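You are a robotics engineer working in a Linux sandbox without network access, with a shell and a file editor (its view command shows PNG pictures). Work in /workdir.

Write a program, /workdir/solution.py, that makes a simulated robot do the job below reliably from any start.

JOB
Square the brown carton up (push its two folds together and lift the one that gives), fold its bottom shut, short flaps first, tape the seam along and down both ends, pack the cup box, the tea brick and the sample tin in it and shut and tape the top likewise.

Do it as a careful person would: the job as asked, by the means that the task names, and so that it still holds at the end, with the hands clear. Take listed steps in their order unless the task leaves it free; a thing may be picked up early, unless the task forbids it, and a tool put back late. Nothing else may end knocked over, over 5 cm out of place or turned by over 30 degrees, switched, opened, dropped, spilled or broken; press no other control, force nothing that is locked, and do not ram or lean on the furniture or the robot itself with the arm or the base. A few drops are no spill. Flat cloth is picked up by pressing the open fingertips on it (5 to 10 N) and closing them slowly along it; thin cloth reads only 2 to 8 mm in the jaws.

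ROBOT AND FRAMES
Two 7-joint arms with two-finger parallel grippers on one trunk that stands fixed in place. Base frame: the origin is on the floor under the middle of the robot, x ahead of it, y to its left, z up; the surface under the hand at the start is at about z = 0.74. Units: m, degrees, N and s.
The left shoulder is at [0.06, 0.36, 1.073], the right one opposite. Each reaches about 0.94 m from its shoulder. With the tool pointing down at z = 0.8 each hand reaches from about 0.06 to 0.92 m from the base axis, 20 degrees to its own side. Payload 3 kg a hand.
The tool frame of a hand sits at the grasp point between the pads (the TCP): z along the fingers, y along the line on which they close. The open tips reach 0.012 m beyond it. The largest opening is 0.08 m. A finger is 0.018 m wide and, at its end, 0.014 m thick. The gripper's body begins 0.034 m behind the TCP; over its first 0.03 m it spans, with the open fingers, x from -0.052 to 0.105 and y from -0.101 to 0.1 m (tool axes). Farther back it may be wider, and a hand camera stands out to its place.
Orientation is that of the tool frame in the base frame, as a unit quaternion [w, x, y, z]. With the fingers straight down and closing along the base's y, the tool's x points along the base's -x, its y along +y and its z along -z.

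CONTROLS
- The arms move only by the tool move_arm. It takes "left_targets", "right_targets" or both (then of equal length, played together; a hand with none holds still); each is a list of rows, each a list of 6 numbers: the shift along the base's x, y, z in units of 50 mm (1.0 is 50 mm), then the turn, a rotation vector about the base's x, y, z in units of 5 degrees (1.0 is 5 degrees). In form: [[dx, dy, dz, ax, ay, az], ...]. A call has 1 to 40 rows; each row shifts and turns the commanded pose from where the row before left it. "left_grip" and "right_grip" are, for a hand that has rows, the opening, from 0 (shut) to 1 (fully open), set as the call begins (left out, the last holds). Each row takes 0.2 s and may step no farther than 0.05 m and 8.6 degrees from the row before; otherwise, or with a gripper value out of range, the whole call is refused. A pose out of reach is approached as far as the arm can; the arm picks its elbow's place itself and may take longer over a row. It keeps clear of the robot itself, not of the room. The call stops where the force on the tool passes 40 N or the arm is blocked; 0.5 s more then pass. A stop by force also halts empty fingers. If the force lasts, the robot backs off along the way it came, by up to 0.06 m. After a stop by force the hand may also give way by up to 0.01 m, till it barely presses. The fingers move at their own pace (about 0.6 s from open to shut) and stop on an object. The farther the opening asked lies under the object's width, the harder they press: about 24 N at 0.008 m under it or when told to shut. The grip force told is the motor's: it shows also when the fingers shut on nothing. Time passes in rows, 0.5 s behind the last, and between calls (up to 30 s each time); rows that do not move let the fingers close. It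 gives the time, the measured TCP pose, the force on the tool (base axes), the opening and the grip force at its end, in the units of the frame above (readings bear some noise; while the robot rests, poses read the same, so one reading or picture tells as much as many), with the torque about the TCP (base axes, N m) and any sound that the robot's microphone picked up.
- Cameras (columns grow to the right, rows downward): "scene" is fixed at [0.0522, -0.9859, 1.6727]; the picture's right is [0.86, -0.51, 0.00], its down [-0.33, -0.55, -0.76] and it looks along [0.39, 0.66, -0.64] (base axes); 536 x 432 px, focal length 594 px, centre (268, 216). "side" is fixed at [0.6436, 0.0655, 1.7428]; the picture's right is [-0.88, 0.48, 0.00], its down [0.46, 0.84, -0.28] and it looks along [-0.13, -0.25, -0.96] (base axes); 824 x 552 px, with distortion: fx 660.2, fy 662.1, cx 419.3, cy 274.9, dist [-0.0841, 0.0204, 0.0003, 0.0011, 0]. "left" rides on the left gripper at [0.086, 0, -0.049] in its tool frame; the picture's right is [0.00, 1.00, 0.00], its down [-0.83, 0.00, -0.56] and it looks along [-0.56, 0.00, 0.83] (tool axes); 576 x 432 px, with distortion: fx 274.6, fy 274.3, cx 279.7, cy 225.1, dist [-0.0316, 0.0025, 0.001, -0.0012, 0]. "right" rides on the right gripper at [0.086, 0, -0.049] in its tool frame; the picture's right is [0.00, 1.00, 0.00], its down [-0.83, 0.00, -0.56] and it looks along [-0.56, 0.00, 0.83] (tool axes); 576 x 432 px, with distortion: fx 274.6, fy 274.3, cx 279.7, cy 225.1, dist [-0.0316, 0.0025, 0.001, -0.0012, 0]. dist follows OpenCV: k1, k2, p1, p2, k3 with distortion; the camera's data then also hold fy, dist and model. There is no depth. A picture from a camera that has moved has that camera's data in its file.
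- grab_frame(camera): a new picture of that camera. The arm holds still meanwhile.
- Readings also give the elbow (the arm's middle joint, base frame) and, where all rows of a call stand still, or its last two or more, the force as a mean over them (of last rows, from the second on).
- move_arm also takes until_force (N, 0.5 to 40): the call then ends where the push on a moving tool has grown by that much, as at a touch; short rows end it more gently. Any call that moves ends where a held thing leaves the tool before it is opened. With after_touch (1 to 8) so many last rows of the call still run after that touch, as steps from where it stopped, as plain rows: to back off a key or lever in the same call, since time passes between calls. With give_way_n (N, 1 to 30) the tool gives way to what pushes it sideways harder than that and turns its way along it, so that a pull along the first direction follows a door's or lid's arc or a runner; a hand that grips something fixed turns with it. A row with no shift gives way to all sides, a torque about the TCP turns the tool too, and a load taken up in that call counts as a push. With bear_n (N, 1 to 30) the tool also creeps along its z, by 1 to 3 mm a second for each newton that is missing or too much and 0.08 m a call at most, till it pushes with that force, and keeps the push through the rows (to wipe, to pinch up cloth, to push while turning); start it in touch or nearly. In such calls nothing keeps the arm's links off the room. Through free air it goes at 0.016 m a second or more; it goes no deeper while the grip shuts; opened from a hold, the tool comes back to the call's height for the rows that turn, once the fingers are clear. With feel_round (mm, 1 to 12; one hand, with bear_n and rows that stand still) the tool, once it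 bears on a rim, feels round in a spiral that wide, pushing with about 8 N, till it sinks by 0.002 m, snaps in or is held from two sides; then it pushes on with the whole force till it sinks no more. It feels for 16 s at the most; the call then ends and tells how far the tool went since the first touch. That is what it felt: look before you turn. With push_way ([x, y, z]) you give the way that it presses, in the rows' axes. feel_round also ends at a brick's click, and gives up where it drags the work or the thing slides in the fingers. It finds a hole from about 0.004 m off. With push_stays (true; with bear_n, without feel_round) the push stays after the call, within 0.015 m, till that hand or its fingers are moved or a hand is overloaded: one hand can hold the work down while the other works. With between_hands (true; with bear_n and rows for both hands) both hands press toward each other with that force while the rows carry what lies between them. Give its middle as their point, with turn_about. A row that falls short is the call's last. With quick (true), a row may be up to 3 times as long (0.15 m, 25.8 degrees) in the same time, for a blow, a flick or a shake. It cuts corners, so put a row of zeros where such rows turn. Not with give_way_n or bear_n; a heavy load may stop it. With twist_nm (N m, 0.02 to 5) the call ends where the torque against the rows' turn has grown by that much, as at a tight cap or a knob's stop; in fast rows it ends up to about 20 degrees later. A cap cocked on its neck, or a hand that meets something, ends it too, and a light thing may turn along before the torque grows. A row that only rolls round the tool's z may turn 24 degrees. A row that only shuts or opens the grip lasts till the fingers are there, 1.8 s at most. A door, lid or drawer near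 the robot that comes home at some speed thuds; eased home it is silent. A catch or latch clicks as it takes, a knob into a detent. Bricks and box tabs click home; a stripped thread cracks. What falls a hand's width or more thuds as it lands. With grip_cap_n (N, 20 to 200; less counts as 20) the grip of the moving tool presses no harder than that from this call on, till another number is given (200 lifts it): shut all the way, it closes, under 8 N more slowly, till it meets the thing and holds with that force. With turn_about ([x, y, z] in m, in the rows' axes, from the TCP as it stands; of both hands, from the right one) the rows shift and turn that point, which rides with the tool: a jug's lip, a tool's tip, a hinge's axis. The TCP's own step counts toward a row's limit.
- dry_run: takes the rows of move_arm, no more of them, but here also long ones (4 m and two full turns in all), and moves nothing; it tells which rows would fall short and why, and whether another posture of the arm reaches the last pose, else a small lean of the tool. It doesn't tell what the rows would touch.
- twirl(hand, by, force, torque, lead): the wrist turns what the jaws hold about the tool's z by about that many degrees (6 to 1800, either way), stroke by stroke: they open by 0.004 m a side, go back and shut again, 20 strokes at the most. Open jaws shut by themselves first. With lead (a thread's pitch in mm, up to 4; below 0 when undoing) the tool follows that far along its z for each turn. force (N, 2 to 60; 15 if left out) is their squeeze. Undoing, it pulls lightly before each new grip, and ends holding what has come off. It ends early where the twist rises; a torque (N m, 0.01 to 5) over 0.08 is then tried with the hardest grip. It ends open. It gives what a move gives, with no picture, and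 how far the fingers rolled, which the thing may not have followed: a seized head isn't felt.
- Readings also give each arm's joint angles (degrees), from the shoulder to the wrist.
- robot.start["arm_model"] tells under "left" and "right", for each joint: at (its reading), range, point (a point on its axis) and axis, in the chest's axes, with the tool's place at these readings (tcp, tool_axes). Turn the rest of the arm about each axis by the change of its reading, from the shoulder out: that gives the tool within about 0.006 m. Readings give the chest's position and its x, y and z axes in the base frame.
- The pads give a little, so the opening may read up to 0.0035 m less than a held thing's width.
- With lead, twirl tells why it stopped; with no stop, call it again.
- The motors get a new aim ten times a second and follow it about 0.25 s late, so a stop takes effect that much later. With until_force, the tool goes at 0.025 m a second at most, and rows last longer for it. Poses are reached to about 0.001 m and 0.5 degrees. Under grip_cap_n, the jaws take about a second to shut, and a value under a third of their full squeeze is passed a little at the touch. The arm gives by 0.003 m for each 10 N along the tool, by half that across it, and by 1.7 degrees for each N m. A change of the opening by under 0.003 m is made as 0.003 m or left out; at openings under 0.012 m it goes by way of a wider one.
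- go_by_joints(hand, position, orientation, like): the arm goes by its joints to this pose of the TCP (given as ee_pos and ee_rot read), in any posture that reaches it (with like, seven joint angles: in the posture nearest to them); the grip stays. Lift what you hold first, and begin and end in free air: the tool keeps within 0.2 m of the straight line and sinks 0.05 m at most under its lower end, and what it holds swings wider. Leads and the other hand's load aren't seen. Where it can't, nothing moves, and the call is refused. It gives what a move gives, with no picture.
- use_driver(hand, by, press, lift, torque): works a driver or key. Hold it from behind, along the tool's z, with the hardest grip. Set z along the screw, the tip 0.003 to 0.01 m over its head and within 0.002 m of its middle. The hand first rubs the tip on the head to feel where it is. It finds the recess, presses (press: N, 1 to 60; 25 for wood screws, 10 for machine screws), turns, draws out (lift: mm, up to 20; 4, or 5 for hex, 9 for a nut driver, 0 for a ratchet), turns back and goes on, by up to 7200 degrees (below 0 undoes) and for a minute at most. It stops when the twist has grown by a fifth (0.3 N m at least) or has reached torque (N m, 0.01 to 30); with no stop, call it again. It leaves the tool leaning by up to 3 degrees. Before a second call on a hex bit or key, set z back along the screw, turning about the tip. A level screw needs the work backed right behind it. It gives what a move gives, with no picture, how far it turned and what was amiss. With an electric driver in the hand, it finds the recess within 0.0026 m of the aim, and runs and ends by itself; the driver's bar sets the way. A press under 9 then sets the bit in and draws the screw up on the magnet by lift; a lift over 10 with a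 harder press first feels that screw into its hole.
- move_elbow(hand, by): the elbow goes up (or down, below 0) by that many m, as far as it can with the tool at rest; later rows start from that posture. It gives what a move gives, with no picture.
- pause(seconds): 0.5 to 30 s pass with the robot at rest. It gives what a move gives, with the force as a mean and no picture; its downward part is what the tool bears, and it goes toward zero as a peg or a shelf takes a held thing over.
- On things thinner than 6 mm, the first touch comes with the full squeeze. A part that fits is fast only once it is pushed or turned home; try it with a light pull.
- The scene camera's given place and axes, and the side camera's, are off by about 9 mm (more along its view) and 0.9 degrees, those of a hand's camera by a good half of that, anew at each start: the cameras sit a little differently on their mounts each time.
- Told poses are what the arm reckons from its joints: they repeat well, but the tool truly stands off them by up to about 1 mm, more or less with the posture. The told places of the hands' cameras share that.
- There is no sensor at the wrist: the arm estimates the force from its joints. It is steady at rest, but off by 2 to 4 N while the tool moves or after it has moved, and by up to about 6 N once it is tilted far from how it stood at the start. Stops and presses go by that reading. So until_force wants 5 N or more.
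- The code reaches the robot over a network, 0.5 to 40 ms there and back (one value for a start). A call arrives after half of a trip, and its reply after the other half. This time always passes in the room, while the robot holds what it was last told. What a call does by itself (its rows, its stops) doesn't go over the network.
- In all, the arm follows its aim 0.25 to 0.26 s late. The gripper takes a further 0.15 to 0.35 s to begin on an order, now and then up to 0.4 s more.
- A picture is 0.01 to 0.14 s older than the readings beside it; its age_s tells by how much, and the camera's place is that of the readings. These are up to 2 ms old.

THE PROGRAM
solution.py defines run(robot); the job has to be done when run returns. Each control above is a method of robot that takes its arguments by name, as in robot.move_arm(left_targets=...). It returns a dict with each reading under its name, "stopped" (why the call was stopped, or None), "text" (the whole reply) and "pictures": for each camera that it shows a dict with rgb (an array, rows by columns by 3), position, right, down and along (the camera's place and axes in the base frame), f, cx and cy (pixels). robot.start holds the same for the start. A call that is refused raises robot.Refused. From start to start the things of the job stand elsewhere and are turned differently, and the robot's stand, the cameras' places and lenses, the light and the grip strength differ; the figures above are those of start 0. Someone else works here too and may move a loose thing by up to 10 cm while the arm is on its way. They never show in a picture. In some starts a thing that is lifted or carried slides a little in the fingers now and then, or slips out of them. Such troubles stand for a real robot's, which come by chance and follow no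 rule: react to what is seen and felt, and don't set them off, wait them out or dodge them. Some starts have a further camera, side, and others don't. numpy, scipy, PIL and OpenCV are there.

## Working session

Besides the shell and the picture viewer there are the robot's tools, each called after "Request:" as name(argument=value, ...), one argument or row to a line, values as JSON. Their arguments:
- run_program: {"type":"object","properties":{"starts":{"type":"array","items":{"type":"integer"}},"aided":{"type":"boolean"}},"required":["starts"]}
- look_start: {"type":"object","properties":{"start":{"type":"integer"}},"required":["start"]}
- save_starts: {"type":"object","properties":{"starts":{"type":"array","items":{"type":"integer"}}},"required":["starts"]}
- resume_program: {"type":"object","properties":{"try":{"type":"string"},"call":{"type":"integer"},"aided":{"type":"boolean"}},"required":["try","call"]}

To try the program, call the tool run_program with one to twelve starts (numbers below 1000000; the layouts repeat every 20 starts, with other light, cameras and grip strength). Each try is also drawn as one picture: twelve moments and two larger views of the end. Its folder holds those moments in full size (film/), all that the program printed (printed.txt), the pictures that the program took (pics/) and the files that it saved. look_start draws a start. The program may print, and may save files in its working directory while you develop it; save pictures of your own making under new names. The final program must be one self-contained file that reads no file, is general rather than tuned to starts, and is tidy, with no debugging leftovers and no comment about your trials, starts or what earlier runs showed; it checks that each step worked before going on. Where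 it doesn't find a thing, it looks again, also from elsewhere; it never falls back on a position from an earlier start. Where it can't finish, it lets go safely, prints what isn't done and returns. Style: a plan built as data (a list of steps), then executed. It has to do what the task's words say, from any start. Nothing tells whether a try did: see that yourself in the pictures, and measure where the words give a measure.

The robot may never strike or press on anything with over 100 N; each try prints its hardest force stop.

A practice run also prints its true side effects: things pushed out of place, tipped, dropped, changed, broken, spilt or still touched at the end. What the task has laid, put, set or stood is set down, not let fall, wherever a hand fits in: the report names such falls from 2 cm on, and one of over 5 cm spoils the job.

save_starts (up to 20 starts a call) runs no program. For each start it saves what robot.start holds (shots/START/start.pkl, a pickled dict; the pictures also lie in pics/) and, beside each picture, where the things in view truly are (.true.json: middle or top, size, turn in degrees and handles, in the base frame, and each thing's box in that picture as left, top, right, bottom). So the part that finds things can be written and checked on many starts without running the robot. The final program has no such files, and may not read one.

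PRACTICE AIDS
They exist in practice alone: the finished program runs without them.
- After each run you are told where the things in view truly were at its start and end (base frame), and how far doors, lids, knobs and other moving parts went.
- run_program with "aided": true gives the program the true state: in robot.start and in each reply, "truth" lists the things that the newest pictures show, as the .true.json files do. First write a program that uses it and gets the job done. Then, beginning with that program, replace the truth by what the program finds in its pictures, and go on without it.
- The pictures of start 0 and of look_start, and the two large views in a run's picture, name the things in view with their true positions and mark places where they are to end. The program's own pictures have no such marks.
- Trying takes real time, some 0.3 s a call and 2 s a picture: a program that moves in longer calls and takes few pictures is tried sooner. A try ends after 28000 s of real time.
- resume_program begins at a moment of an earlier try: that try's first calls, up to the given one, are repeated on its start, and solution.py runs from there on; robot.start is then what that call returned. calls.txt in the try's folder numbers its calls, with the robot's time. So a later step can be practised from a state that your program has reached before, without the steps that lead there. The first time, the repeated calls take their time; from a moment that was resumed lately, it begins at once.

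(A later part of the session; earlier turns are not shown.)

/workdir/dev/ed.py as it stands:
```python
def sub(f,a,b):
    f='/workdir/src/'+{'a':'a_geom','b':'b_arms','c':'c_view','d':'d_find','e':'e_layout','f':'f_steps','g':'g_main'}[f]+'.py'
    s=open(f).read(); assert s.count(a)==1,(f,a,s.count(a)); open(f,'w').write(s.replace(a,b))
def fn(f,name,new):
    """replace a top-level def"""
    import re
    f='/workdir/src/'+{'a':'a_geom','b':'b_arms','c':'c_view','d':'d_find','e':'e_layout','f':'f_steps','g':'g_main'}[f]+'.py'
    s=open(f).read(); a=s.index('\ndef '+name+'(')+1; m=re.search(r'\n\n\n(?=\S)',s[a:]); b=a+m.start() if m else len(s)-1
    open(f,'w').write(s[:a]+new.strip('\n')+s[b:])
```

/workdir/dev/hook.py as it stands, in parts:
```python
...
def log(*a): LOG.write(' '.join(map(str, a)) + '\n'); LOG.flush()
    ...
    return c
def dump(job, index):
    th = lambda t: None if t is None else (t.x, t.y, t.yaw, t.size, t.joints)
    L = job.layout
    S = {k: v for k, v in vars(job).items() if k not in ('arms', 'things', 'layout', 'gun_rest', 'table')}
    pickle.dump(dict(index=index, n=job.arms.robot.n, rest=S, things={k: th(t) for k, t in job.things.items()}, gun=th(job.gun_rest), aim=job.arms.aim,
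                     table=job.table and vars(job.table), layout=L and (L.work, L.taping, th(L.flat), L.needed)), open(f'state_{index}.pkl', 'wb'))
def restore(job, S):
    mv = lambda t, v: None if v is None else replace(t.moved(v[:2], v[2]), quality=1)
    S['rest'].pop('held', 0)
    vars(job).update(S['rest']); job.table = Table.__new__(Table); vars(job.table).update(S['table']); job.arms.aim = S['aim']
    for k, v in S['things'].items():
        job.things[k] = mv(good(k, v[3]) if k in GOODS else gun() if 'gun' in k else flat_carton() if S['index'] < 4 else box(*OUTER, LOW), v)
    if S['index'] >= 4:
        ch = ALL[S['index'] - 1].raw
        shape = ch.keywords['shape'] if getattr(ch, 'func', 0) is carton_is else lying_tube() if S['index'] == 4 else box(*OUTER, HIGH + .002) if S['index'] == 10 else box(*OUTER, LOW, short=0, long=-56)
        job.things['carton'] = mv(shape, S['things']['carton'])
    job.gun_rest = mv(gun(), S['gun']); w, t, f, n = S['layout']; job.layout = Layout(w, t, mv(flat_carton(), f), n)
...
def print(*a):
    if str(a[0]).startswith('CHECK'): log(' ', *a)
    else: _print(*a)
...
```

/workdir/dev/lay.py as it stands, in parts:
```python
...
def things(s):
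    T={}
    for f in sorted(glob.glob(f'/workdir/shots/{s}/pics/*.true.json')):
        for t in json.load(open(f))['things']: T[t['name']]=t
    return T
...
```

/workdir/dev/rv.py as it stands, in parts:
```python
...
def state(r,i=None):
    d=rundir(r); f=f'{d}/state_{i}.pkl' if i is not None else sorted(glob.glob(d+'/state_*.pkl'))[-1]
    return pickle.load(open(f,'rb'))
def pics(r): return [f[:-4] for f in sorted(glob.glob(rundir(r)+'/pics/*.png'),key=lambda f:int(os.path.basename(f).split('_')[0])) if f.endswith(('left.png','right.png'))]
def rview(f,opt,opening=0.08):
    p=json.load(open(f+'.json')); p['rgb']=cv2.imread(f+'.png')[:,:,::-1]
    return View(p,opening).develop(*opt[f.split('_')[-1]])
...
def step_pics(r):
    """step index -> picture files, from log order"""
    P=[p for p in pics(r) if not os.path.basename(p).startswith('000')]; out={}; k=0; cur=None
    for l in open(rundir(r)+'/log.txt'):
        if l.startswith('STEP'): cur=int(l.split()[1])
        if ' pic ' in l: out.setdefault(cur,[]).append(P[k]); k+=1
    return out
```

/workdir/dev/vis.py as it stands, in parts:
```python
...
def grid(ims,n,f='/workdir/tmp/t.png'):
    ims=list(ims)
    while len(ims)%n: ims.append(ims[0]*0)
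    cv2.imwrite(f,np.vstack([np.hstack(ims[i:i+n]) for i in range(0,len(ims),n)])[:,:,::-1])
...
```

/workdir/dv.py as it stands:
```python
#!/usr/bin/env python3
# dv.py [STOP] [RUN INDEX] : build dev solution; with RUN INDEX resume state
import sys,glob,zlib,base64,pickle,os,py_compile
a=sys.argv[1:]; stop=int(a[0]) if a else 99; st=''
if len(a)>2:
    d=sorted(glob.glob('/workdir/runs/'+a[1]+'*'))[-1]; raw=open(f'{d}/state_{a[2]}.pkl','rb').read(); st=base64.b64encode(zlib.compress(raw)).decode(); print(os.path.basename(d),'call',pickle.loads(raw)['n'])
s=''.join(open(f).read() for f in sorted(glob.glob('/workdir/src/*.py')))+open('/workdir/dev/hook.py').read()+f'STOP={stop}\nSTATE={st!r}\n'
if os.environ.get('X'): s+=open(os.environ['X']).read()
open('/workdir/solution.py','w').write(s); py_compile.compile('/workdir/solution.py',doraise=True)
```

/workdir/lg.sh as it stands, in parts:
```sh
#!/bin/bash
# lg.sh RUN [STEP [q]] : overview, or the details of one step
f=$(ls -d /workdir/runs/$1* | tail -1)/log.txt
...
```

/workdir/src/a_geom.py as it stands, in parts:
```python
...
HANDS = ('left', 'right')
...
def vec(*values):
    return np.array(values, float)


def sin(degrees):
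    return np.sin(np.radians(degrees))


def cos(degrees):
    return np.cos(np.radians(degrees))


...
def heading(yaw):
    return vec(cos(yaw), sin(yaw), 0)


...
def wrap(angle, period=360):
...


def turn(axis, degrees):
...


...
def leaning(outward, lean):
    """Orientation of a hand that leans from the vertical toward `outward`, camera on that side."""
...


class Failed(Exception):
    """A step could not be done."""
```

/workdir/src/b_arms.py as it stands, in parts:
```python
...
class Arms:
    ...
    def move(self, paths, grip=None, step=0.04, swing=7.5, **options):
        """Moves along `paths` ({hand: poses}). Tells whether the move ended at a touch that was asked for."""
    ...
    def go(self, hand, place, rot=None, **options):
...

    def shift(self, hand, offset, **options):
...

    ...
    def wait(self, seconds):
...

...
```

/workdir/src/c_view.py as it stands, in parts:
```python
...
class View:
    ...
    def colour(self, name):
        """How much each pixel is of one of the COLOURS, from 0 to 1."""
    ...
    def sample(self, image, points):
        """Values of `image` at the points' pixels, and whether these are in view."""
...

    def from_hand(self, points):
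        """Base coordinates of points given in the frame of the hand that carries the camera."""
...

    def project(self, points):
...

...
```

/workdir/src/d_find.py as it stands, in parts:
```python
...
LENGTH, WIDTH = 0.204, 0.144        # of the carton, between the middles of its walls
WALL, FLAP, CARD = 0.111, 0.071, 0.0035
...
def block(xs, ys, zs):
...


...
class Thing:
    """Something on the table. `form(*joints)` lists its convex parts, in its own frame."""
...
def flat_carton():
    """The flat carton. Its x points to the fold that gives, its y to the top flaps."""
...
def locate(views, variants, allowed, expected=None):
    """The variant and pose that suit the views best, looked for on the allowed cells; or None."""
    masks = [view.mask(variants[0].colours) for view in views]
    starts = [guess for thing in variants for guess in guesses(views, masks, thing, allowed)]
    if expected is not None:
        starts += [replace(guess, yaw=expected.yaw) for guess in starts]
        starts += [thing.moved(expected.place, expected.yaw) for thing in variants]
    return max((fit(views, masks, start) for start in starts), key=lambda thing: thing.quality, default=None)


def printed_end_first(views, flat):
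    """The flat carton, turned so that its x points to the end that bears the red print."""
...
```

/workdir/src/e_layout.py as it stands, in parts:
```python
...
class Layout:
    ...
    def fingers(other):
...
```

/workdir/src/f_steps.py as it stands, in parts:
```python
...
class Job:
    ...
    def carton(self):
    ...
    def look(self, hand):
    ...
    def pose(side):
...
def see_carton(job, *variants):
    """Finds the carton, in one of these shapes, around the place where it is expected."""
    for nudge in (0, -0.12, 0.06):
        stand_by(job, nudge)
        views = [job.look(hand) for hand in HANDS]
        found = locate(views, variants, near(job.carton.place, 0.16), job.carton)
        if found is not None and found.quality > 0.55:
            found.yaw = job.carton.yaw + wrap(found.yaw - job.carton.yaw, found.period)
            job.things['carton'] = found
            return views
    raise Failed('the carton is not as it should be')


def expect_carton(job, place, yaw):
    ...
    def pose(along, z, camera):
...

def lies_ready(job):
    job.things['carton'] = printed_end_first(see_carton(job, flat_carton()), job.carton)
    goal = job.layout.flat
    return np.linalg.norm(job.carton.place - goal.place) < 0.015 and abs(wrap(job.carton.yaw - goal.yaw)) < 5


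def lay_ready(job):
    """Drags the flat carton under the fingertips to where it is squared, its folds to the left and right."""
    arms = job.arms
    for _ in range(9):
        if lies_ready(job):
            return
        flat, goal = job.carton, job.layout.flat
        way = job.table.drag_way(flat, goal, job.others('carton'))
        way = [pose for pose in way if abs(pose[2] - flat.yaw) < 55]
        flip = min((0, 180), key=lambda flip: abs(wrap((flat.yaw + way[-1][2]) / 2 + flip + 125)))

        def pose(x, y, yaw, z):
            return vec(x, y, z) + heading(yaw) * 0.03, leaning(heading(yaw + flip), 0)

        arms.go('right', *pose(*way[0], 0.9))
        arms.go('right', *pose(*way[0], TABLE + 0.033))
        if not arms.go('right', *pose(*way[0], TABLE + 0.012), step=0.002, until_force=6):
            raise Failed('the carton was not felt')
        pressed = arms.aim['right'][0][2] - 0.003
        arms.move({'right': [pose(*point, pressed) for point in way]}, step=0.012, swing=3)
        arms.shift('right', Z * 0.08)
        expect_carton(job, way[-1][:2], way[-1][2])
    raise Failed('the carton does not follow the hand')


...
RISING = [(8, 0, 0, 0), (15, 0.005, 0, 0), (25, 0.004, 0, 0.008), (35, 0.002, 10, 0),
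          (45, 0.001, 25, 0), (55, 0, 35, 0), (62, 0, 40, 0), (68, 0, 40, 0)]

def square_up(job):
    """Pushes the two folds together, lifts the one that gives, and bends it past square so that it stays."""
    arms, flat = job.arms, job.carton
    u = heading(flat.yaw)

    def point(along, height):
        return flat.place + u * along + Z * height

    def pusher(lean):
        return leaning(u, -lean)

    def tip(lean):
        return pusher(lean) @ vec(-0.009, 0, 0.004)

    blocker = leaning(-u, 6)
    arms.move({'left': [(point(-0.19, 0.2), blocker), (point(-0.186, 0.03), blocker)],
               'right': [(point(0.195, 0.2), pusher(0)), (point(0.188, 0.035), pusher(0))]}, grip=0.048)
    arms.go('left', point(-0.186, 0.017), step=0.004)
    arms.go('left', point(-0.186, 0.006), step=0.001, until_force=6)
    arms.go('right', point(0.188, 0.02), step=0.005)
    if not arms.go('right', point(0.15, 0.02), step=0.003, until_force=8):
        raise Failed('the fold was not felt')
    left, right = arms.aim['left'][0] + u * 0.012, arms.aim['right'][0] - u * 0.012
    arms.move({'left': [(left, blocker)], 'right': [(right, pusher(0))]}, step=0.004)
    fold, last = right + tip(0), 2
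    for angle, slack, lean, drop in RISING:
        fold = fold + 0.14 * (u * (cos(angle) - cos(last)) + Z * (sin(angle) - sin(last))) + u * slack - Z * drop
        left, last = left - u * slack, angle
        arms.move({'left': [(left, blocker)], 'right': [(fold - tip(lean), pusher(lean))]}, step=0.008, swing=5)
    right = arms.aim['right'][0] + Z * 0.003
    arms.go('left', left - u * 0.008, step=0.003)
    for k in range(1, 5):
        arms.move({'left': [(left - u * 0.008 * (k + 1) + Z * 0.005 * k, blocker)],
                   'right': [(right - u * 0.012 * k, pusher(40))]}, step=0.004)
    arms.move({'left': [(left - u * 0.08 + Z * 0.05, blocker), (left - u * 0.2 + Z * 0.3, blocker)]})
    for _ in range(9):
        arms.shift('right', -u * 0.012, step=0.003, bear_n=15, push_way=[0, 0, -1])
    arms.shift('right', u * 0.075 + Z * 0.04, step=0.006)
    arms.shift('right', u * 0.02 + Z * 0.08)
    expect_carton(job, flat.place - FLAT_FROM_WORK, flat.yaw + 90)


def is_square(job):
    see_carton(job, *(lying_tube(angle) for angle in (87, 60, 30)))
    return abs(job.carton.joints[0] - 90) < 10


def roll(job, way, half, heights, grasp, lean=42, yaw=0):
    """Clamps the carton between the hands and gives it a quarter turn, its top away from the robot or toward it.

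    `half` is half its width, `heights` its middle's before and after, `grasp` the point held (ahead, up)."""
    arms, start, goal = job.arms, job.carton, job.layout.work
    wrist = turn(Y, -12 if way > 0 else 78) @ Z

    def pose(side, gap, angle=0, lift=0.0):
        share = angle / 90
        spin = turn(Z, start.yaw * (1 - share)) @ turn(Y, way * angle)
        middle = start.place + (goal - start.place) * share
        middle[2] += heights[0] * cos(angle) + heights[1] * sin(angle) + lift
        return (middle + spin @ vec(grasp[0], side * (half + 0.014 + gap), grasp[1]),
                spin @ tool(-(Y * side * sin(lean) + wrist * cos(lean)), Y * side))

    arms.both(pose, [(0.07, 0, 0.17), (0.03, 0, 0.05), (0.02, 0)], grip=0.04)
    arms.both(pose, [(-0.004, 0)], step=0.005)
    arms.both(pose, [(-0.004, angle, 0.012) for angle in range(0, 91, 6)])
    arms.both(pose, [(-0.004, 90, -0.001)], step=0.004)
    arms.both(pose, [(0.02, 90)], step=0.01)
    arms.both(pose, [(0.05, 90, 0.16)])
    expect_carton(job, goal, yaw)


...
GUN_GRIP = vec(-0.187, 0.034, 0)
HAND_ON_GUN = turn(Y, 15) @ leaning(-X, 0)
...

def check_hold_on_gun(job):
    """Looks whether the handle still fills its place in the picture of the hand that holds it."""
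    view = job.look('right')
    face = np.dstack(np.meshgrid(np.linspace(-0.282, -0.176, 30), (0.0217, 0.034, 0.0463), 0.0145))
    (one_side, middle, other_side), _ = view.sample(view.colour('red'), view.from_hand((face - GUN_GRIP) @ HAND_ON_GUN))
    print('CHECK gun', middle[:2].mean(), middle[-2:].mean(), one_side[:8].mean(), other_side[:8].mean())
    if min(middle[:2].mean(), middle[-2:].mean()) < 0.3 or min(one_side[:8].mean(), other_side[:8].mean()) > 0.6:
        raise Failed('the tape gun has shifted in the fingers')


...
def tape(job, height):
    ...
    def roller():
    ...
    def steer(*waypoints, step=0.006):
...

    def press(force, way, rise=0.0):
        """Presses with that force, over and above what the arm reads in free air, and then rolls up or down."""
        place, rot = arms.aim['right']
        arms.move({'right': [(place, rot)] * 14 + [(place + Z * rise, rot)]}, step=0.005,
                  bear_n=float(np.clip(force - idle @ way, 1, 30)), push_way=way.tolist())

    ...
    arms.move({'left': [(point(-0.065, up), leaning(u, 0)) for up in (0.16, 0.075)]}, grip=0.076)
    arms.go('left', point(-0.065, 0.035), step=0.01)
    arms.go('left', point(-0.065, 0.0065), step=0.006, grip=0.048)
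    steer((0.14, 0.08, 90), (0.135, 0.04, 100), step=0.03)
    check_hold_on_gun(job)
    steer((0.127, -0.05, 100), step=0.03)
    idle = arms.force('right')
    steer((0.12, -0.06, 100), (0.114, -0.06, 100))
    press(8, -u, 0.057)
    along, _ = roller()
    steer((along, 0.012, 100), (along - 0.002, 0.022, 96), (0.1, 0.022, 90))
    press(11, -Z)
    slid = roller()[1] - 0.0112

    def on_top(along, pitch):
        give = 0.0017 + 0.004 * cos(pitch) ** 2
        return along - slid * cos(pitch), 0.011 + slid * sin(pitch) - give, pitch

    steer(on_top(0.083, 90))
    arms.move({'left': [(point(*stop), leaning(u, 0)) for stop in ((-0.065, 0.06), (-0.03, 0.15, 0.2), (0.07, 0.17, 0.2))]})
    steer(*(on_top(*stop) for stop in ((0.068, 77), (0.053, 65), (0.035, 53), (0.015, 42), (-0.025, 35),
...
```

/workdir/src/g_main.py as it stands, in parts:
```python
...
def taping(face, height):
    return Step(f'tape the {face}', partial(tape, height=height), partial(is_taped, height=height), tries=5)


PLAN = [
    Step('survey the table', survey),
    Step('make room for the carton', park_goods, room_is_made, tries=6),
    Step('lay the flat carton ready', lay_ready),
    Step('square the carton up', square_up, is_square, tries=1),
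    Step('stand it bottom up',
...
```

```bash
cd /workdir; for s in 31 21; do ./lg.sh 054_start$s 9 | grep -B1 -E "CHECK" | cut -c1-110; done; for s in 26 28; do ./lg.sh 054_start$s 3 | head -19| cut -c1-140; done; ./lg.sh 052_start26 3 | head -22 | cut -c1-140
```

```text
 .188 305s r[0.641 0.063 1.142] F[-3 -2 -2] g22 GUN[0 1 1] tilt90/90 G40
 CHECK gun 0.0 0.0 0.0 0.0
--
 .213 357s r[0.64 0.062 1.143] F[-4 -2 -1] g22 GUN[ 1 0 -1] tilt90/89 G40
 CHECK gun 0.0 0.0 0.0 0.0
--
 .238 410s r[0.642 0.061 1.142] F[-4 -3 -1] g22 GUN[-1 0 1] tilt90/90 G40
 CHECK gun 0.0 0.0 0.0 0.0
--
 .264 463s r[0.639 0.064 1.142] F[-4 -2 -1] g22 GUN[0 1 1] tilt90/90 G40
 CHECK gun 0.0 0.0 0.0 0.0
--
 .289 515s r[0.64 0.065 1.141] F[-4 -2 -1] g22 GUN[-3 1 0] tilt90/90 G40
 CHECK gun 0.0 0.0 0.0 0.0
 .132 230s r[0.665 0.058 1.142] F[-2 1 -6] g22 GUN[-1 1 1] tilt90/90 G42
 CHECK gun 0.0 0.0 0.0 0.0
--
 .157 280s r[0.662 0.062 1.142] F[-3 1 -6] g22 GUN[1 1 0] tilt90/90 G42
 CHECK gun 0.0 0.0 0.0 0.0
--
 .182 329s r[0.664 0.06 1.141] F[-1 1 -6] g22 GUN[-1 0 1] tilt90/90 G42
 CHECK gun 0.0 0.0 0.0 0.0
--
 .207 380s r[0.666 0.06 1.143] F[-3 1 -5] g22 GUN[-2 0 0] tilt90/90 G42
 CHECK gun 0.0 0.0 0.0 0.0
--
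 .232 430s r[0.663 0.061 1.142] F[-3 2 -5] g22 GUN[0 0 0] tilt90/89 G43
 CHECK gun 0.0 0.0 0.0 0.0
STEP 3 square the carton up call 64 t=88
 .65 91s l[0.446 0.062 0.77 ] F[0 0 0] g48 r[ 0.475 -0.311 0.774] F[0 0 0] g48 
 .66 93s l[0.446 0.061 0.757] F[0 1 1] g48 
 .67 94s l[0.446 0.062 0.753] F[0 1 3] g48 row 7 (left hand): the force on the tool changed by as much 
 .68 96s r[ 0.475 -0.311 0.759] F[0 1 2] g48 
 .69 98s r[ 0.474 -0.294 0.759] F[0 0 0] g48 row 8 (right hand): the force on the tool changed by as muc 
 .70 99s l[0.447 0.064 0.753] F[-4 30 7] g48 r[ 0.474 -0.294 0.76 ] F[ 1 -32 1] g48 
 .71 100s l[0.447 0.064 0.753] F[-4 30 7] g48 r[ 0.473 -0.292 0.774] F[ 2 -32 2] g48 rw=8 
 .72 101s l[0.447 0.064 0.753] F[-4 19 6] g48 r[ 0.473 -0.289 0.792] F[ 1 -20 2] g48 rw=15 
 .73 102s l[0.447 0.065 0.753] F[-2 13 3] g48 r[ 0.473 -0.283 0.807] F[ 1 -16 2] g48 rw=21 
 .74 103s l[0.446 0.066 0.753] F[-2 8 3] g48 r[ 0.471 -0.27 0.828] F[ -1 -10 2] g48 rw=31 
 .75 104s l[0.446 0.066 0.753] F[-3 8 3] g48 r[ 0.47 -0.254 0.85 ] F[ 0 -9 3] g48 rw=41 
 .76 106s l[0.446 0.066 0.753] F[-3 7 2] g48 r[ 0.469 -0.234 0.868] F[ 0 -10 8] g48 rw=52 
 .77 107s l[0.447 0.067 0.753] F[-1 2 3] g48 r[ 0.467 -0.223 0.876] F[-3 0 2] g48 row 3 (left hand): the force on the tool passed its limit 
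 FAILED stopped in row 3 (left hand): the force on the tool passed its limit at 40 N (the readings are from after the stop); the commanded p
 .78 108s l[0.447 0.067 0.753] F[-1 2 2] g60 
 .79 111s l[0.447 0.067 1.001] F[ 1 -1 0] g60 rw=19 
 .80 112s r[ 0.468 -0.223 0.876] F[-3 0 1] g60 
 .81 114s r[ 0.468 -0.223 1. ] F[-2 0 1] g60 
STEP 3 square the carton up call 24 t=31
 .25 34s l[0.495 0.077 0.771] F[-1 0 0] g48 r[ 0.502 -0.298 0.775] F[ 1 0 -1] g48 
 .26 36s l[0.495 0.076 0.757] F[-1 0 0] g48 
 .27 38s l[0.496 0.076 0.753] F[0 0 0] g48 row 8 (left hand): the force on the tool changed by as much 
 .28 39s r[ 0.503 -0.298 0.759] F[ 1 1 -1] g48 
 .29 41s r[ 0.502 -0.28 0.76 ] F[-1 1 -1] g48 row 9 (right hand): the force on the tool changed by as muc 
 .30 42s l[0.497 0.079 0.753] F[-5 31 6] g48 r[ 0.502 -0.279 0.76 ] F[ 0 -29 1] g48 
 .31 43s l[0.497 0.079 0.753] F[-4 30 5] g48 r[ 0.502 -0.278 0.775] F[ 1 -32 3] g48 rw=8 
 .32 44s l[0.497 0.079 0.753] F[-1 17 2] g48 r[ 0.502 -0.275 0.792] F[ 0 -16 3] g48 rw=15 
 .33 45s l[0.496 0.08 0.753] F[-1 10 1] g48 r[ 0.502 -0.269 0.807] F[ 0 -13 3] g48 rw=21 
 .34 47s l[0.496 0.081 0.753] F[-1 8 0] g48 r[ 0.501 -0.256 0.83 ] F[ 0 -11 2] g48 rw=31 
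 .35 48s l[0.496 0.081 0.753] F[-1 8 1] g48 r[ 0.501 -0.239 0.851] F[ 0 -9 2] g48 rw=41 
 .36 49s l[0.496 0.081 0.753] F[-1 7 0] g48 r[ 0.501 -0.22 0.868] F[ -1 -10 7] g48 rw=51 
 .37 51s l[0.497 0.083 0.753] F[-1 1 0] g48 r[ 0.501 -0.208 0.877] F[-2 -5 -1] g48 row 3 (left hand): the force on the tool passed its limit
 FAILED stopped in row 3 (left hand): the force on the tool passed its limit at 40 N (the readings are from after the stop); the commanded p
 .38 52s l[0.497 0.082 0.753] F[ 0 2 -1] g60 
 .39 55s l[0.497 0.082 1. ] F[ 0 0 -1] g60 rw=19 
 .40 56s r[ 0.501 -0.207 0.877] F[-1 -2 -2] g60 
 .41 58s r[ 0.5 -0.207 1. ] F[-1 -1 -2] g60 
STEP 3 square the carton up call 51 t=70
 .52 74s l[ 0.454 -0.012 0.77 ] F[ 1 -1 0] g48 r[ 0.456 -0.386 0.775] F[-1 2 0] g48 
 .53 75s l[ 0.453 -0.013 0.758] F[ 2 -1 -1] g48 
 .54 77s l[ 0.453 -0.013 0.753] F[1 0 0] g48 row 7 (left hand): the force on the tool changed by as much 
 .55 78s r[ 0.455 -0.386 0.761] F[-1 1 1] g48 
 .56 80s r[ 0.455 -0.37 0.761] F[-1 -1 0] g48 row 8 (right hand): the force on the tool changed by as muc 
 .57 81s l[ 0.454 -0.011 0.753] F[-2 32 9] g48 r[ 0.455 -0.37 0.761] F[ -1 -34 0] g48 
 .58 82s l[ 0.454 -0.011 0.753] F[-1 31 7] g48 r[ 0.455 -0.368 0.776] F[ -1 -33 1] g48 rw=8 
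 .59 83s l[ 0.454 -0.011 0.753] F[ 2 18 4] g48 r[ 0.455 -0.365 0.792] F[ 0 -18 0] g48 rw=15 
 .60 84s l[ 0.454 -0.01 0.753] F[ 0 12 3] g48 r[ 0.455 -0.359 0.807] F[ -1 -14 2] g48 rw=21 
 .61 85s l[ 0.454 -0.009 0.753] F[1 9 2] g48 r[ 0.455 -0.346 0.83 ] F[ -1 -11 2] g48 rw=31 
 .62 87s l[ 0.454 -0.009 0.753] F[1 6 1] g48 r[ 0.455 -0.329 0.851] F[-1 -8 2] g48 rw=41 
 .63 88s l[ 0.454 -0.009 0.753] F[2 6 1] g48 r[ 0.455 -0.309 0.869] F[ -4 -10 7] g48 rw=51 
 .64 89s l[ 0.454 -0.008 0.754] F[-1 8 2] g48 r[ 0.455 -0.295 0.877] F[ -3 -13 7] g48 rw=58 
 .65 90s l[ 0.454 -0.005 0.754] F[-4 19 5] g48 r[ 0.454 -0.285 0.883] F[ -2 -18 7] g48 rw=62 
 .66 91s l[ 0.454 -0.002 0.756] F[-1 6 6] g48 rw=64 
 .67 92s l[0.454 0.005 0.759] F[1 3 2] g48 r[ 0.455 -0.27 0.889] F[ -3 -11 15] g48 rw=69 
 .68 93s l[0.453 0.013 0.764] F[1 1 0] g48 r[ 0.455 -0.256 0.894] F[ -6 -12 29] g48 rw=75 
 .69 94s l[0.454 0.021 0.769] F[0 0 0] g48 r[ 0.455 -0.242 0.895] F[-6 -9 32] g48 rw=81 
 .70 96s l[0.454 0.029 0.773] F[ 0 3 -1] g48 r[ 0.456 -0.23 0.893] F[-2 -6 22] g48 rw=87 
 .71 98s l[0.452 0.189 1.054] F[ 0 -2 1] g48 
 .72 99s r[ 0.455 -0.217 0.885] F[ 0 -4 13] g48 rw=90 
```

```bash
cd /workdir && cat > tmp/v7.py <<'E'
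exec(open('/workdir/dev/rv.py').read())
ims=[]
for r in ('054_start31','054_start21'):
    opt=state(r,9)['rest']['optics']; P=step_pics(r)[9]
    view=rview(P[1],opt,0.022)
    face = np.dstack(np.meshgrid(np.linspace(-0.282, -0.176, 30), (0.0217, 0.034, 0.0463), 0.0145))
    pts=view.from_hand((face - GUN_GRIP) @ HAND_ON_GUN); px=view.project(pts)
    print(P[1],px[1,[0,-1]],view.tint[100,270]*100,view.light[100,270]*100, view.sample(view.tint[...,0],pts)[0][1]*100, view.sample(view.tint[...,1],pts)[0][1]*100, view.sample(view.light,pts)[0][1]*100)
    ims.append(view.rgb)
grid(ims,2)
E
python3 tmp/v7.py
```

```text
/workdir/runs/054_start31/pics/223_right [[285.5 -87.3]
 [281.4 452.2]] [ 92.7 -12.6] -91.15632 [ 0.   0.   0.  86.7 86.1 90.7 91.5 92.2 90.1 94.9 91.1 88.7 92.1 84.5 83.9 77.9 79.9 79.  71.6 72.9 73.5 74.9 79.1 79.1 73.3 69.7 59.4  0.   0.   0. ] [  0.    0.    0.   -8.6  -8.8  -9.   -8.2  -9.6 -11.4  -7.1  -7.5  -9.5  -4.4  -8.6  -6.8  -8.6  -2.6  -3.7  -7.7  -3.9  -3.3  -7.3  -5.4  -5.2  -9.4  -5.2  -5.3   0.    0.    0. ] [   0.     0.     0.   -80.4  -80.   -88.4  -89.9  -90.4  -87.1  -93.8  -87.6  -86.9  -90.8  -83.2  -82.1  -74.7  -77.9  -78.3  -73.7  -78.6  -79.9  -84.4  -92.1  -98.8  -95.5 -100.   -94.3    0.
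    0.     0. ]
/workdir/runs/054_start21/pics/162_right [[278.2 -87.5]
 [282.2 467.6]] [ 91.5 -10.6] -101.551414 [ 0.   0.   0.  80.6 85.6 88.7 91.6 95.7 93.9 92.3 90.7 87.6 85.  82.1 79.1 76.7 73.5 71.9 72.  69.2 68.5 70.  68.5 66.3 62.  57.7  0.   0.   0.   0. ] [ 0.   0.   0.  -7.2 -7.4 -9.4 -8.4 -8.8 -8.9 -7.5 -9.6 -5.4 -5.1 -4.7 -4.7 -3.4 -4.1 -0.9 -3.5 -2.  -4.5 -3.4 -4.5 -3.3 -3.6 -2.4  0.   0.   0.   0. ] [   0.     0.     0.   -92.3  -98.9 -101.4 -102.9 -106.5 -103.6 -101.4 -100.4  -96.9  -94.   -91.   -87.7  -85.8  -81.7  -82.8  -84.   -83.9  -87.4  -91.4  -90.3  -90.4  -89.7  -91.6    0.     0.
    0.     0. ]
```

View /workdir/tmp/t.png

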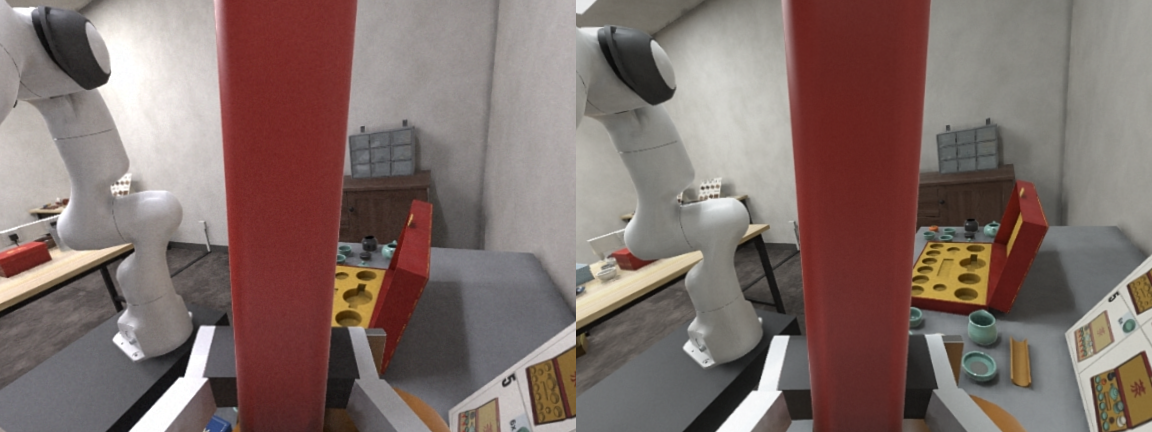

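```bash
cd /workdir && python3 - <<'E'
exec(open('/workdir/dev/ed.py').read())
fn('f','check_hold_on_gun','''
def handle_width(view):
    """How wide the held gun's handle seems to the hand's camera. It narrows as it slides out of the fingers."""
    face = np.dstack(np.meshgrid(np.linspace(-0.26, -0.215, 15), np.arange(0.019, 0.049, 0.0002), 0.0145))
    red, _ = view.sample(view.colour('red'), view.from_hand((face - GUN_GRIP) @ HAND_ON_GUN))
    return np.percentile((red > 0.5).sum(axis=0), 30) * 0.0002
''')
sub('f',"""    check_hold_on_gun(job)
""","""    if not 0.0182 < handle_width(job.look('right')) < 0.023:
        raise Failed('the tape gun has shifted in the fingers')
""")
sub('f',"""    press(8, -u, 0.057)
    along, _ = roller()
    steer((along, 0.012, 100), (along - 0.002, 0.022, 96), (0.1, 0.022, 90))
    press(11, -Z)
""","""    press(8, -u, 0.075)
    along, _ = roller()
    steer((along, 0.036, 96), (0.1, 0.036, 90))
    press(11, -Z, rows=20)
""")
sub('f',"""    def press(force, way, rise=0.0):""","""    def press(force, way, rise=0.0, rows=14):""")
sub('f',"[(place, rot)] * 14 +","[(place, rot)] * rows +")
s=open('/workdir/dev/hook.py').read()
s=s.replace("def dump(job, index):","""_hw = handle_width
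def handle_width(view):
    w = _hw(view); log('  CHECK handle %.1f' % (w * 1000)); return w
def dump(job, index):""")
open('/workdir/dev/hook.py','w').write(s)
E
cat > tmp/v7.py <<'E'
exec(open('/workdir/dev/rv.py').read())
for r in ('054_start31','054_start21'):
    opt=state(r,9)['rest']['optics']; P=step_pics(r)[9]
    print([round(handle_width(rview(p,opt,0.022))*1000,1) for p in P if p.endswith('right')])
opt=state('052_start26',10)['rest']['optics']
print([round(handle_width(rview(p,opt,0.022))*1000,1) for p in [p for p in pics('053') if p.endswith('right')][-4:]])
E
python3 tmp/v7.py
cat > tmp/x2.py <<'E'
def probe(job):
    arms = job.arms
    u = heading(job.carton.yaw)
    p0, r0 = arms.aim['right'] = arms.pose('right')[0] - u * 0.004, arms.aim['right'][1]
    arms.aim['left'] = arms.pose('left')
    arms.aim['right'] = arms.pose('right')
    for k in range(1, 9):
        arms.go('right', arms.aim['right'][0] + (-u * 0.0028 + Z * 0.002), turn(np.cross(Z, -u), 1.25) @ arms.aim['right'][1])
        arms.wait(0.5)
        arms.robot.grab_frame(camera='scene')
PLAN[3].action = probe; PLAN[3].check = None
E
X=tmp/x2.py ./dv.py 4 054_start28 3
```

```text
[np.float64(9.2), np.float64(20.2), np.float64(0.0), np.float64(9.2), np.float64(20.2), np.float64(0.0), np.float64(9.2), np.float64(20.2), np.float64(0.0), np.float64(9.4), np.float64(20.6), np.float64(0.0), np.float64(9.4), np.float64(20.2), np.float64(0.0)]
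[np.float64(9.0), np.float64(20.4), np.float64(0.0), np.float64(9.0), np.float64(20.4), np.float64(0.0), np.float64(9.0), np.float64(20.6), np.float64(0.0), np.float64(9.0), np.float64(20.0), np.float64(0.0), np.float64(9.0), np.float64(20.2), np.float64(0.0)]
[np.float64(21.0), np.float64(15.4), np.float64(15.2), np.float64(15.2)]
054_start28 call 24
```

Request:
resume_program(
  try="054_start28",
  call=36,
  aided=true,
)

```text
start 28: the program ran to its end; ended at 64 s after 24 calls; force stops 0; side effects: carton back is still touched; carton left is still touched; picture: runs/055_start28/film.png
truly, at the start (base frame, m): brown carton middle [0.483, 0.077, 0.742], turned -83.0 degrees; cup box middle [0.354, 0.256, 0.762], turned 41.0 degrees; brown carton inside top [0.434, 0.07, 0.813], turned -83.0 degrees; tea brick middle [0.471, 0.273, 0.753], turned 115.0 degrees; sample tin middle [0.657, 0.276, 0.762], turned -41.0 degrees; leaflet middle [0.825, -0.081, 0.873], turned -81.0 degrees; brown carton back top flap middle [0.591, -0.05, 0.751], turned to 0.0 degrees (shut 90.0, open 0.0); brown carton right top flap middle [0.591, -0.081, 0.744], turned to -0.0 degrees (shut 90.0, open 0.0); brown carton back wall middle [0.501, -0.062, 0.751], turned to 178.0 degrees (shut 90.0, open 0.0); brown carton front top flap middle [0.573, 0.089, 0.742], turned to 0.0 degrees (shut 90.0, open 0.0); brown carton right wall middle [0.505, -0.092, 0.744], turned to 2.0 degrees (shut 90.0, open 0.0); brown carton left top flap middle [0.566, 0.118, 0.748], turned to 0.0 degrees (shut 90.0, open 0.0); celadon cup middle [0.445, 0.47, 0.755], turned 90.0 degrees; small caddy middle [0.523, 0.415, 0.765], turned 90.0 degrees; caddy stopper middle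 [0.523, 0.49, 0.751], turned 90.0 degrees; brown carton left wall middle [0.479, 0.107, 0.748], turned to 2.0 degrees (shut 90.0, open 0.0)
truly, at the end (base frame, m): brown carton middle [0.497, -0.032, 0.742], turned -90.0 degrees; cup box middle [0.354, 0.256, 0.762], turned 41.0 degrees; brown carton inside top [0.448, -0.032, 0.813], turned -90.0 degrees; tea brick middle [0.471, 0.273, 0.753], turned 115.0 degrees; sample tin middle [0.657, 0.276, 0.762], turned -41.0 degrees; brown carton left wall middle [0.497, 0.036, 0.806], turned to 61.3 degrees (shut 90.0, open 0.0); brown carton right wall middle [0.498, -0.167, 0.804], turned to 61.3 degrees (shut 90.0, open 0.0); brown carton back wall middle [0.498, -0.099, 0.868], turned to 118.7 degrees (shut 90.0, open 0.0); brown carton left top flap middle [0.584, 0.037, 0.806], turned to 0.0 degrees (shut 90.0, open 0.0); brown carton left bottom flap middle [0.409, 0.035, 0.806], turned to 0.0 degrees (shut 90.0, open 0.0); brown carton right top flap middle [0.586, -0.166, 0.804], turned to -0.0 degrees (shut 90.0, open 0.0); brown carton right bottom flap middle [0.411, -0.168, 0.804], turned to -0.0 degrees (shut 90.0, open 0.0); brown carton back top flap middle [0.589, -0.098, 0.868], turned to 0.0 degrees (shut 90.0, open 0.0); brown carton back bottom flap middle [0.407, -0.1, 0.868], turned to 0.0 degrees (shut 90.0, open 0.0); brown carton front top flap middle [0.589, -0.031, 0.742], turned to 0.1 degrees (shut 90.0, open 0.0); brown carton front bottom flap middle [0.406, -0.033, 0.742], turned to 0.1 degrees (shut 90.0, open 0.0)
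truly, parts that move: brown carton back top flap turns from 90 (shut) to 0 (open) degrees: 0 at the start, 0 to 0 on the way, 0 at the end; brown carton right top flap turns from 90 (shut) to 0 (open) degrees: -0 at the start, -0 to -0 on the way, -0 at the end; brown carton back wall turns from 90 (shut) to 0 (open) degrees: 178 at the start, 118.7 to 178 on the way, 118.7 at the end; brown carton front top flap turns from 90 (shut) to 0 (open) degrees: 0 at the start, 0 to 0.1 on the way, 0.1 at the end; brown carton right wall turns from 90 (shut) to 0 (open) degrees: 2 at the start, 2 to 61.3 on the way, 61.3 at the end; brown carton left top flap turns from 90 (shut) to 0 (open) degrees: 0 at the start, 0 to 0 on the way, 0 at the end; brown carton left wall turns from 90 (shut) to 0 (open) degrees: 2 at the start, 2 to 61.3 on the way, 61.3 at the end; brown carton left bottom flap turns from 90 (shut) to 0 (open) degrees: 0 at the start, 0 to 0 on the way, 0 at the end
All steps are done.
```

```bash
cd /workdir && ./lg.sh 055 3 q | cut -c1-200; ./lg.sh 054_start28 3 q | sed -n 11,15p; ls runs/055*/film
```

```text
STEP 3 square the carton up call 24 t=49
 .25 50s r[ 0.501 -0.217 0.871] F[-2 -9 6] g48 q[ 36 15 -8 132 -36 57 -36] rw=53 
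 .26 51s paus l[0.496 0.081 0.753] F[-1 8 1] g48 q[ 22 32 9 133 2 13 -61] r[ 0.501 -0.217 0.871] F[-2 -9 6] g48 q[ 36 15 -8 132 -36 57 -36] 
 .28 52s r[ 0.501 -0.214 0.872] F[ 0 -8 5] g48 q[ 37 16 -8 131 -37 59 -36] 
 .29 53s paus l[0.496 0.081 0.753] F[-1 8 1] g48 q[ 22 32 9 133 2 13 -61] r[ 0.501 -0.214 0.872] F[ 0 -8 5] g48 q[ 37 16 -8 131 -37 59 -36] 
 .31 54s r[ 0.501 -0.211 0.874] F[ 0 -8 5] g48 q[ 38 16 -8 130 -37 60 -35] rw=55 
 .32 54s paus l[0.496 0.081 0.753] F[-1 8 1] g48 q[ 22 32 9 133 2 13 -61] r[ 0.501 -0.211 0.874] F[ 0 -9 5] g48 q[ 37 16 -8 130 -37 60 -35] 
 .34 55s r[ 0.501 -0.209 0.875] F[-2 -9 3] g48 q[ 38 17 -8 130 -37 62 -35] 
 .35 56s paus l[0.496 0.081 0.753] F[-2 8 1] g48 q[ 21 32 10 133 2 13 -61] r[ 0.501 -0.209 0.876] F[ -2 -10 3] g48 q[ 38 17 -8 130 -37 62 -35] rw=57 
 .37 57s r[ 0.501 -0.206 0.877] F[ -1 -11 2] g48 q[ 39 17 -8 129 -37 63 -34] 
 .38 58s paus l[0.497 0.081 0.753] F[-1 8 2] g48 q[ 21 32 10 133 2 13 -62] r[ 0.501 -0.206 0.877] F[ -2 -11 2] g48 q[ 39 17 -8 129 -37 63 -34] 
 .40 59s r[ 0.5 -0.204 0.879] F[ 1 -11 0] g48 q[ 39 18 -8 128 -38 65 -34] 
 .41 60s paus l[0.497 0.082 0.753] F[-1 11 1] g48 q[ 20 32 10 133 2 12 -62] r[ 0.5 -0.204 0.879] F[ 1 -11 0] g48 q[ 39 18 -8 128 -38 65 -34] 
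 .43 61s r[ 0.5 -0.202 0.88 ] F[ -2 -11 1] g48 q[ 40 18 -8 127 -38 66 -33] rw=60 
 .44 62s paus l[0.497 0.082 0.754] F[-1 11 2] g48 q[ 20 32 11 133 3 12 -62] r[ 0.5 -0.202 0.88 ] F[ -2 -11 1] g48 q[ 40 18 -8 127 -38 66 -33] 
 .46 62s r[ 0.5 -0.199 0.882] F[ -2 -12 -1] g48 q[ 40 19 -7 126 -38 68 -33] 
 .47 64s paus l[0.497 0.083 0.754] F[-1 11 3] g48 q[ 20 31 11 133 3 12 -62] r[ 0.5 -0.199 0.882] F[ -2 -12 -1] g48 q[ 40 19 -7 126 -38 68 -33] 
END call 48 None rw=61
 .34 47s l[0.496 0.081 0.753] F[-1 8 0] g48 q[ 22 32 9 133 2 13 -61] r[ 0.501 -0.256 0.83 ] F[ 0 -11 2] g48 q[ 22 13 -7 144 -18 27 -60] rw=31 
 .35 48s l[0.496 0.081 0.753] F[-1 8 1] g48 q[ 22 31 9 133 2 13 -61] r[ 0.501 -0.239 0.851] F[ 0 -9 2] g48 q[ 31 13 -10 138 -32 43 -43] rw=41 
 .36 49s l[0.496 0.081 0.753] F[-1 7 0] g48 q[ 22 31 9 133 2 13 -61] r[ 0.501 -0.22 0.868] F[ -1 -10 7] g48 q[ 36 15 -9 133 -36 55 -37] rw=51 
 .37 51s l[0.497 0.083 0.753] F[-1 1 0] g48 q[ 21 32 10 133 2 12 -62] r[ 0.501 -0.208 0.877] F[-2 -5 -1] g48 q[ 38 17 -8 129 -37 62 -35] row 3 (left hand): the force on t
 FAILED stopped in row 3 (left hand): the force on the tool passed its limit at 40 N (the readings are from after the stop); the commanded pose is now the measured one
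00_0s.png
01_12s.png
02_18s.png
03_30s.png
04_36s.png
05_47s.png
06_51s.png
07_55s.png
08_56s.png
09_60s.png
10_62s.png
11_64s.png
```

View /workdir/runs/055_start28/film.png

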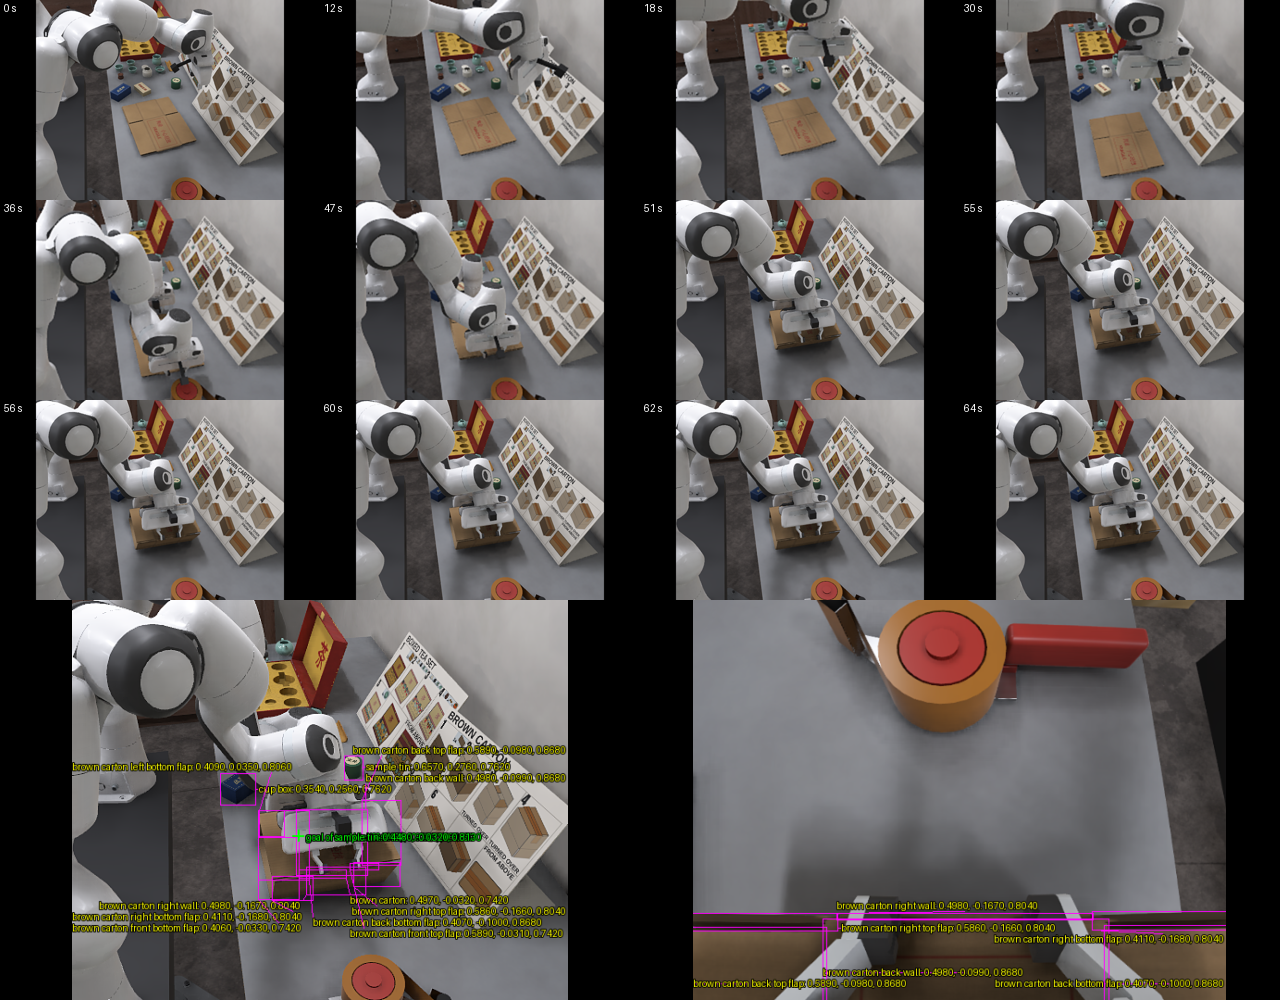

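```bash
cd /workdir && python3 - <<'E'
exec(open('/workdir/dev/ed.py').read())
fn('d','lying_tube','''
def lying_tube(angle):
    """The carton on its front wall, turned like the flat one. `angle` is how far its side walls have risen."""
    def form(angle):
        lean = vec(cos(angle), 0, sin(angle)) * WIDTH
        front = block((-LENGTH / 2, LENGTH / 2), (-0.125, 0.125), (0,)) - lean * X / 2
        return [np.vstack([front, front + lean + Z * CARD])]
    return Thing(form, ('card',), 180, (angle,), (15,))
''')
sub('d',"""        starts += [replace(guess, yaw=expected.yaw) for guess in starts]
""","""        starts = [replace(guess, yaw=expected.yaw + wrap(guess.yaw - expected.yaw, 180) * own)
                  for guess in starts for own in (0, 1)]
""")
sub('f',"""            found.yaw = job.carton.yaw + wrap(found.yaw - job.carton.yaw, found.period)
""","")
fn('f','lies_ready','''
def lies_ready(job):
    goal = job.layout.flat
    return np.linalg.norm(job.carton.place - goal.place) < 0.015 and abs(wrap(job.carton.yaw - goal.yaw)) < 5
''')
sub('f',"""        if lies_ready(job):
            return
""","""        job.things['carton'] = printed_end_first(see_carton(job, flat_carton()), job.carton)
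        if lies_ready(job):
            return
""")
s=open('/workdir/src/f_steps.py').read()
a=s.index('def square_up'); b=s.index('def roll(')
s=s[:a]+'''def square_up(job):
    """Pushes the two folds together, lifts the one that gives, and bends it past square so that it stays."""
    if not job.carton.joints and not lies_ready(job):
        lay_ready(job)
    arms, start = job.arms, job.carton
    u, last = heading(start.yaw), max((2, *start.joints))
    half = 0.098 + 0.072 * cos(last)
    blocker = leaning(-u, 6)

    def point(along, height):
        return start.place + u * along + Z * height

    def pusher(fold, lean):
        return fold - leaning(u, -lean) @ vec(-0.009, 0, 0.004), leaning(u, -lean)

    lean = np.interp(last, [row[0] for row in RISING], [row[2] for row in RISING])
    fold = point(half + 0.009, 0.14 * sin(last) + 0.011)
    arms.move({'left': [(point(-half - 0.02, 0.24), blocker), (point(-half - 0.016, 0.03), blocker)],
               'right': [pusher(point(half + 0.03, 0.24), lean), pusher(fold + Z * 0.015, lean)]}, grip=0.048)
    arms.go('left', point(-half - 0.016, 0.017), step=0.004)
    arms.go('left', point(-half - 0.016, 0.006), step=0.001, until_force=6)
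    arms.go('right', *pusher(fold, lean), step=0.005)
    if last < 10:
        if not arms.go('right', *pusher(fold - u * 0.038, 0), step=0.003, until_force=8):
            raise Failed('the fold was not felt')
        left, fold = arms.aim['left'][0] + u * 0.012, arms.aim['right'][0] - u * 0.021 - Z * 0.004
    else:
        left, fold = arms.aim['left'][0] + u * 0.007, fold - u * 0.016
    arms.move({'left': [(left, blocker)], 'right': [pusher(fold, lean)]}, step=0.004)
    for angle, slack, lean, drop in [row for row in RISING if row[0] > last + 4]:
        fold = fold + 0.14 * (u * (cos(angle) - cos(last)) + Z * (sin(angle) - sin(last))) + u * slack - Z * drop
        left, last = left - u * slack, angle
        arms.move({'left': [(left, blocker)], 'right': [pusher(fold, lean)]}, step=0.008 if angle < 50 else 0.0025, swing=5)
    arms.go('left', left - u * 0.008, step=0.003)
    for k in range(1, 5):
        arms.move({'left': [(left - u * 0.008 * (k + 1) + Z * 0.005 * k, blocker)],
                   'right': [pusher(fold + Z * 0.003 - u * 0.012 * k, 40)]}, step=0.004)
    arms.move({'left': [(left - u * 0.08 + Z * 0.05, blocker), (left - u * 0.2 + Z * 0.3, blocker)]})
    for _ in range(9):
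        arms.shift('right', -u * 0.012, step=0.003, bear_n=15, push_way=[0, 0, -1])
    arms.shift('right', u * 0.075 + Z * 0.04, step=0.006)
    arms.shift('right', u * 0.02 + Z * 0.08)
    expect_carton(job, point(0.123 - half, 0), start.yaw)


def is_square(job):
    see_carton(job, flat_carton(), *(lying_tube(angle) for angle in (25, 55, 87)))
    return bool(job.carton.joints) and job.carton.joints[0] > 78


'''+s[b:]
s=s.replace("spin = turn(Z, start.yaw * (1 - share)) @ turn(Y, way * angle)","spin = turn(Z, wrap(start.yaw - yaw) * (1 - share)) @ turn(Y, way * angle)")
open('/workdir/src/f_steps.py','w').write(s)
sub('g',"square_up, is_square, tries=1)","square_up, is_square)")
sub('g',"partial(is_taped, height=height), tries=5)","partial(is_taped, height=height), tries=7)")
s=open('/workdir/dev/hook.py').read().replace("lying_tube() if","lying_tube(87) if")
open('/workdir/dev/hook.py','w').write(s)
E
grep -n "FLAT_FROM_WORK" src/*.py; cat > tmp/x3.py <<'E'
_sq = PLAN[3].action
def first(job):
    job.arms.aim = {h: job.arms.pose(h) for h in HANDS}
    is_square(job); PLAN[0].action = _sq; _sq(job)
PLAN[3].action = first
E
X=tmp/x3.py ./dv.py 6 054_start28 3; tail -3 runs/054_start28/calls.txt; ./lg.sh 054_start28 3 | tail -9 | cut -c1-150
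```

```text
src/e_layout.py:6:FLAT_FROM_WORK = vec(0, -0.047, 0)  # squaring up brings the carton's middle back by this
src/e_layout.py:129:        flat = things['carton'].moved(work + FLAT_FROM_WORK, -90)
054_start28 call 24
47 65.2 s move_arm
48 66.3 s move_arm
49 67.2 s move_arm
 .43 62s go_b r[ 0.526 -0.303 1.173] F[ 1 -1 0] g80 
 locate card 0.4948 -0.1124 1.2 q0.68 [22.]
 SEE carton 0.495 -0.112 1.2 q0.68 [22.] err (([ 0.8, -0.4]), (0.1)) rw=19 cpu 1.6
 FAILED check
 .46 64s l[0.525 0.082 1.173] F[-1 1 1] g80 
 .47 65s l[0.525 0.082 1.2 ] F[0 1 0] g80 
 .48 66s r[ 0.526 -0.302 1.173] F[ 1 0 -1] g80 
 .49 67s r[ 0.526 -0.302 1.2 ] F[ 0 1 -1] g80 
END call 49 67.2 rw=19
```

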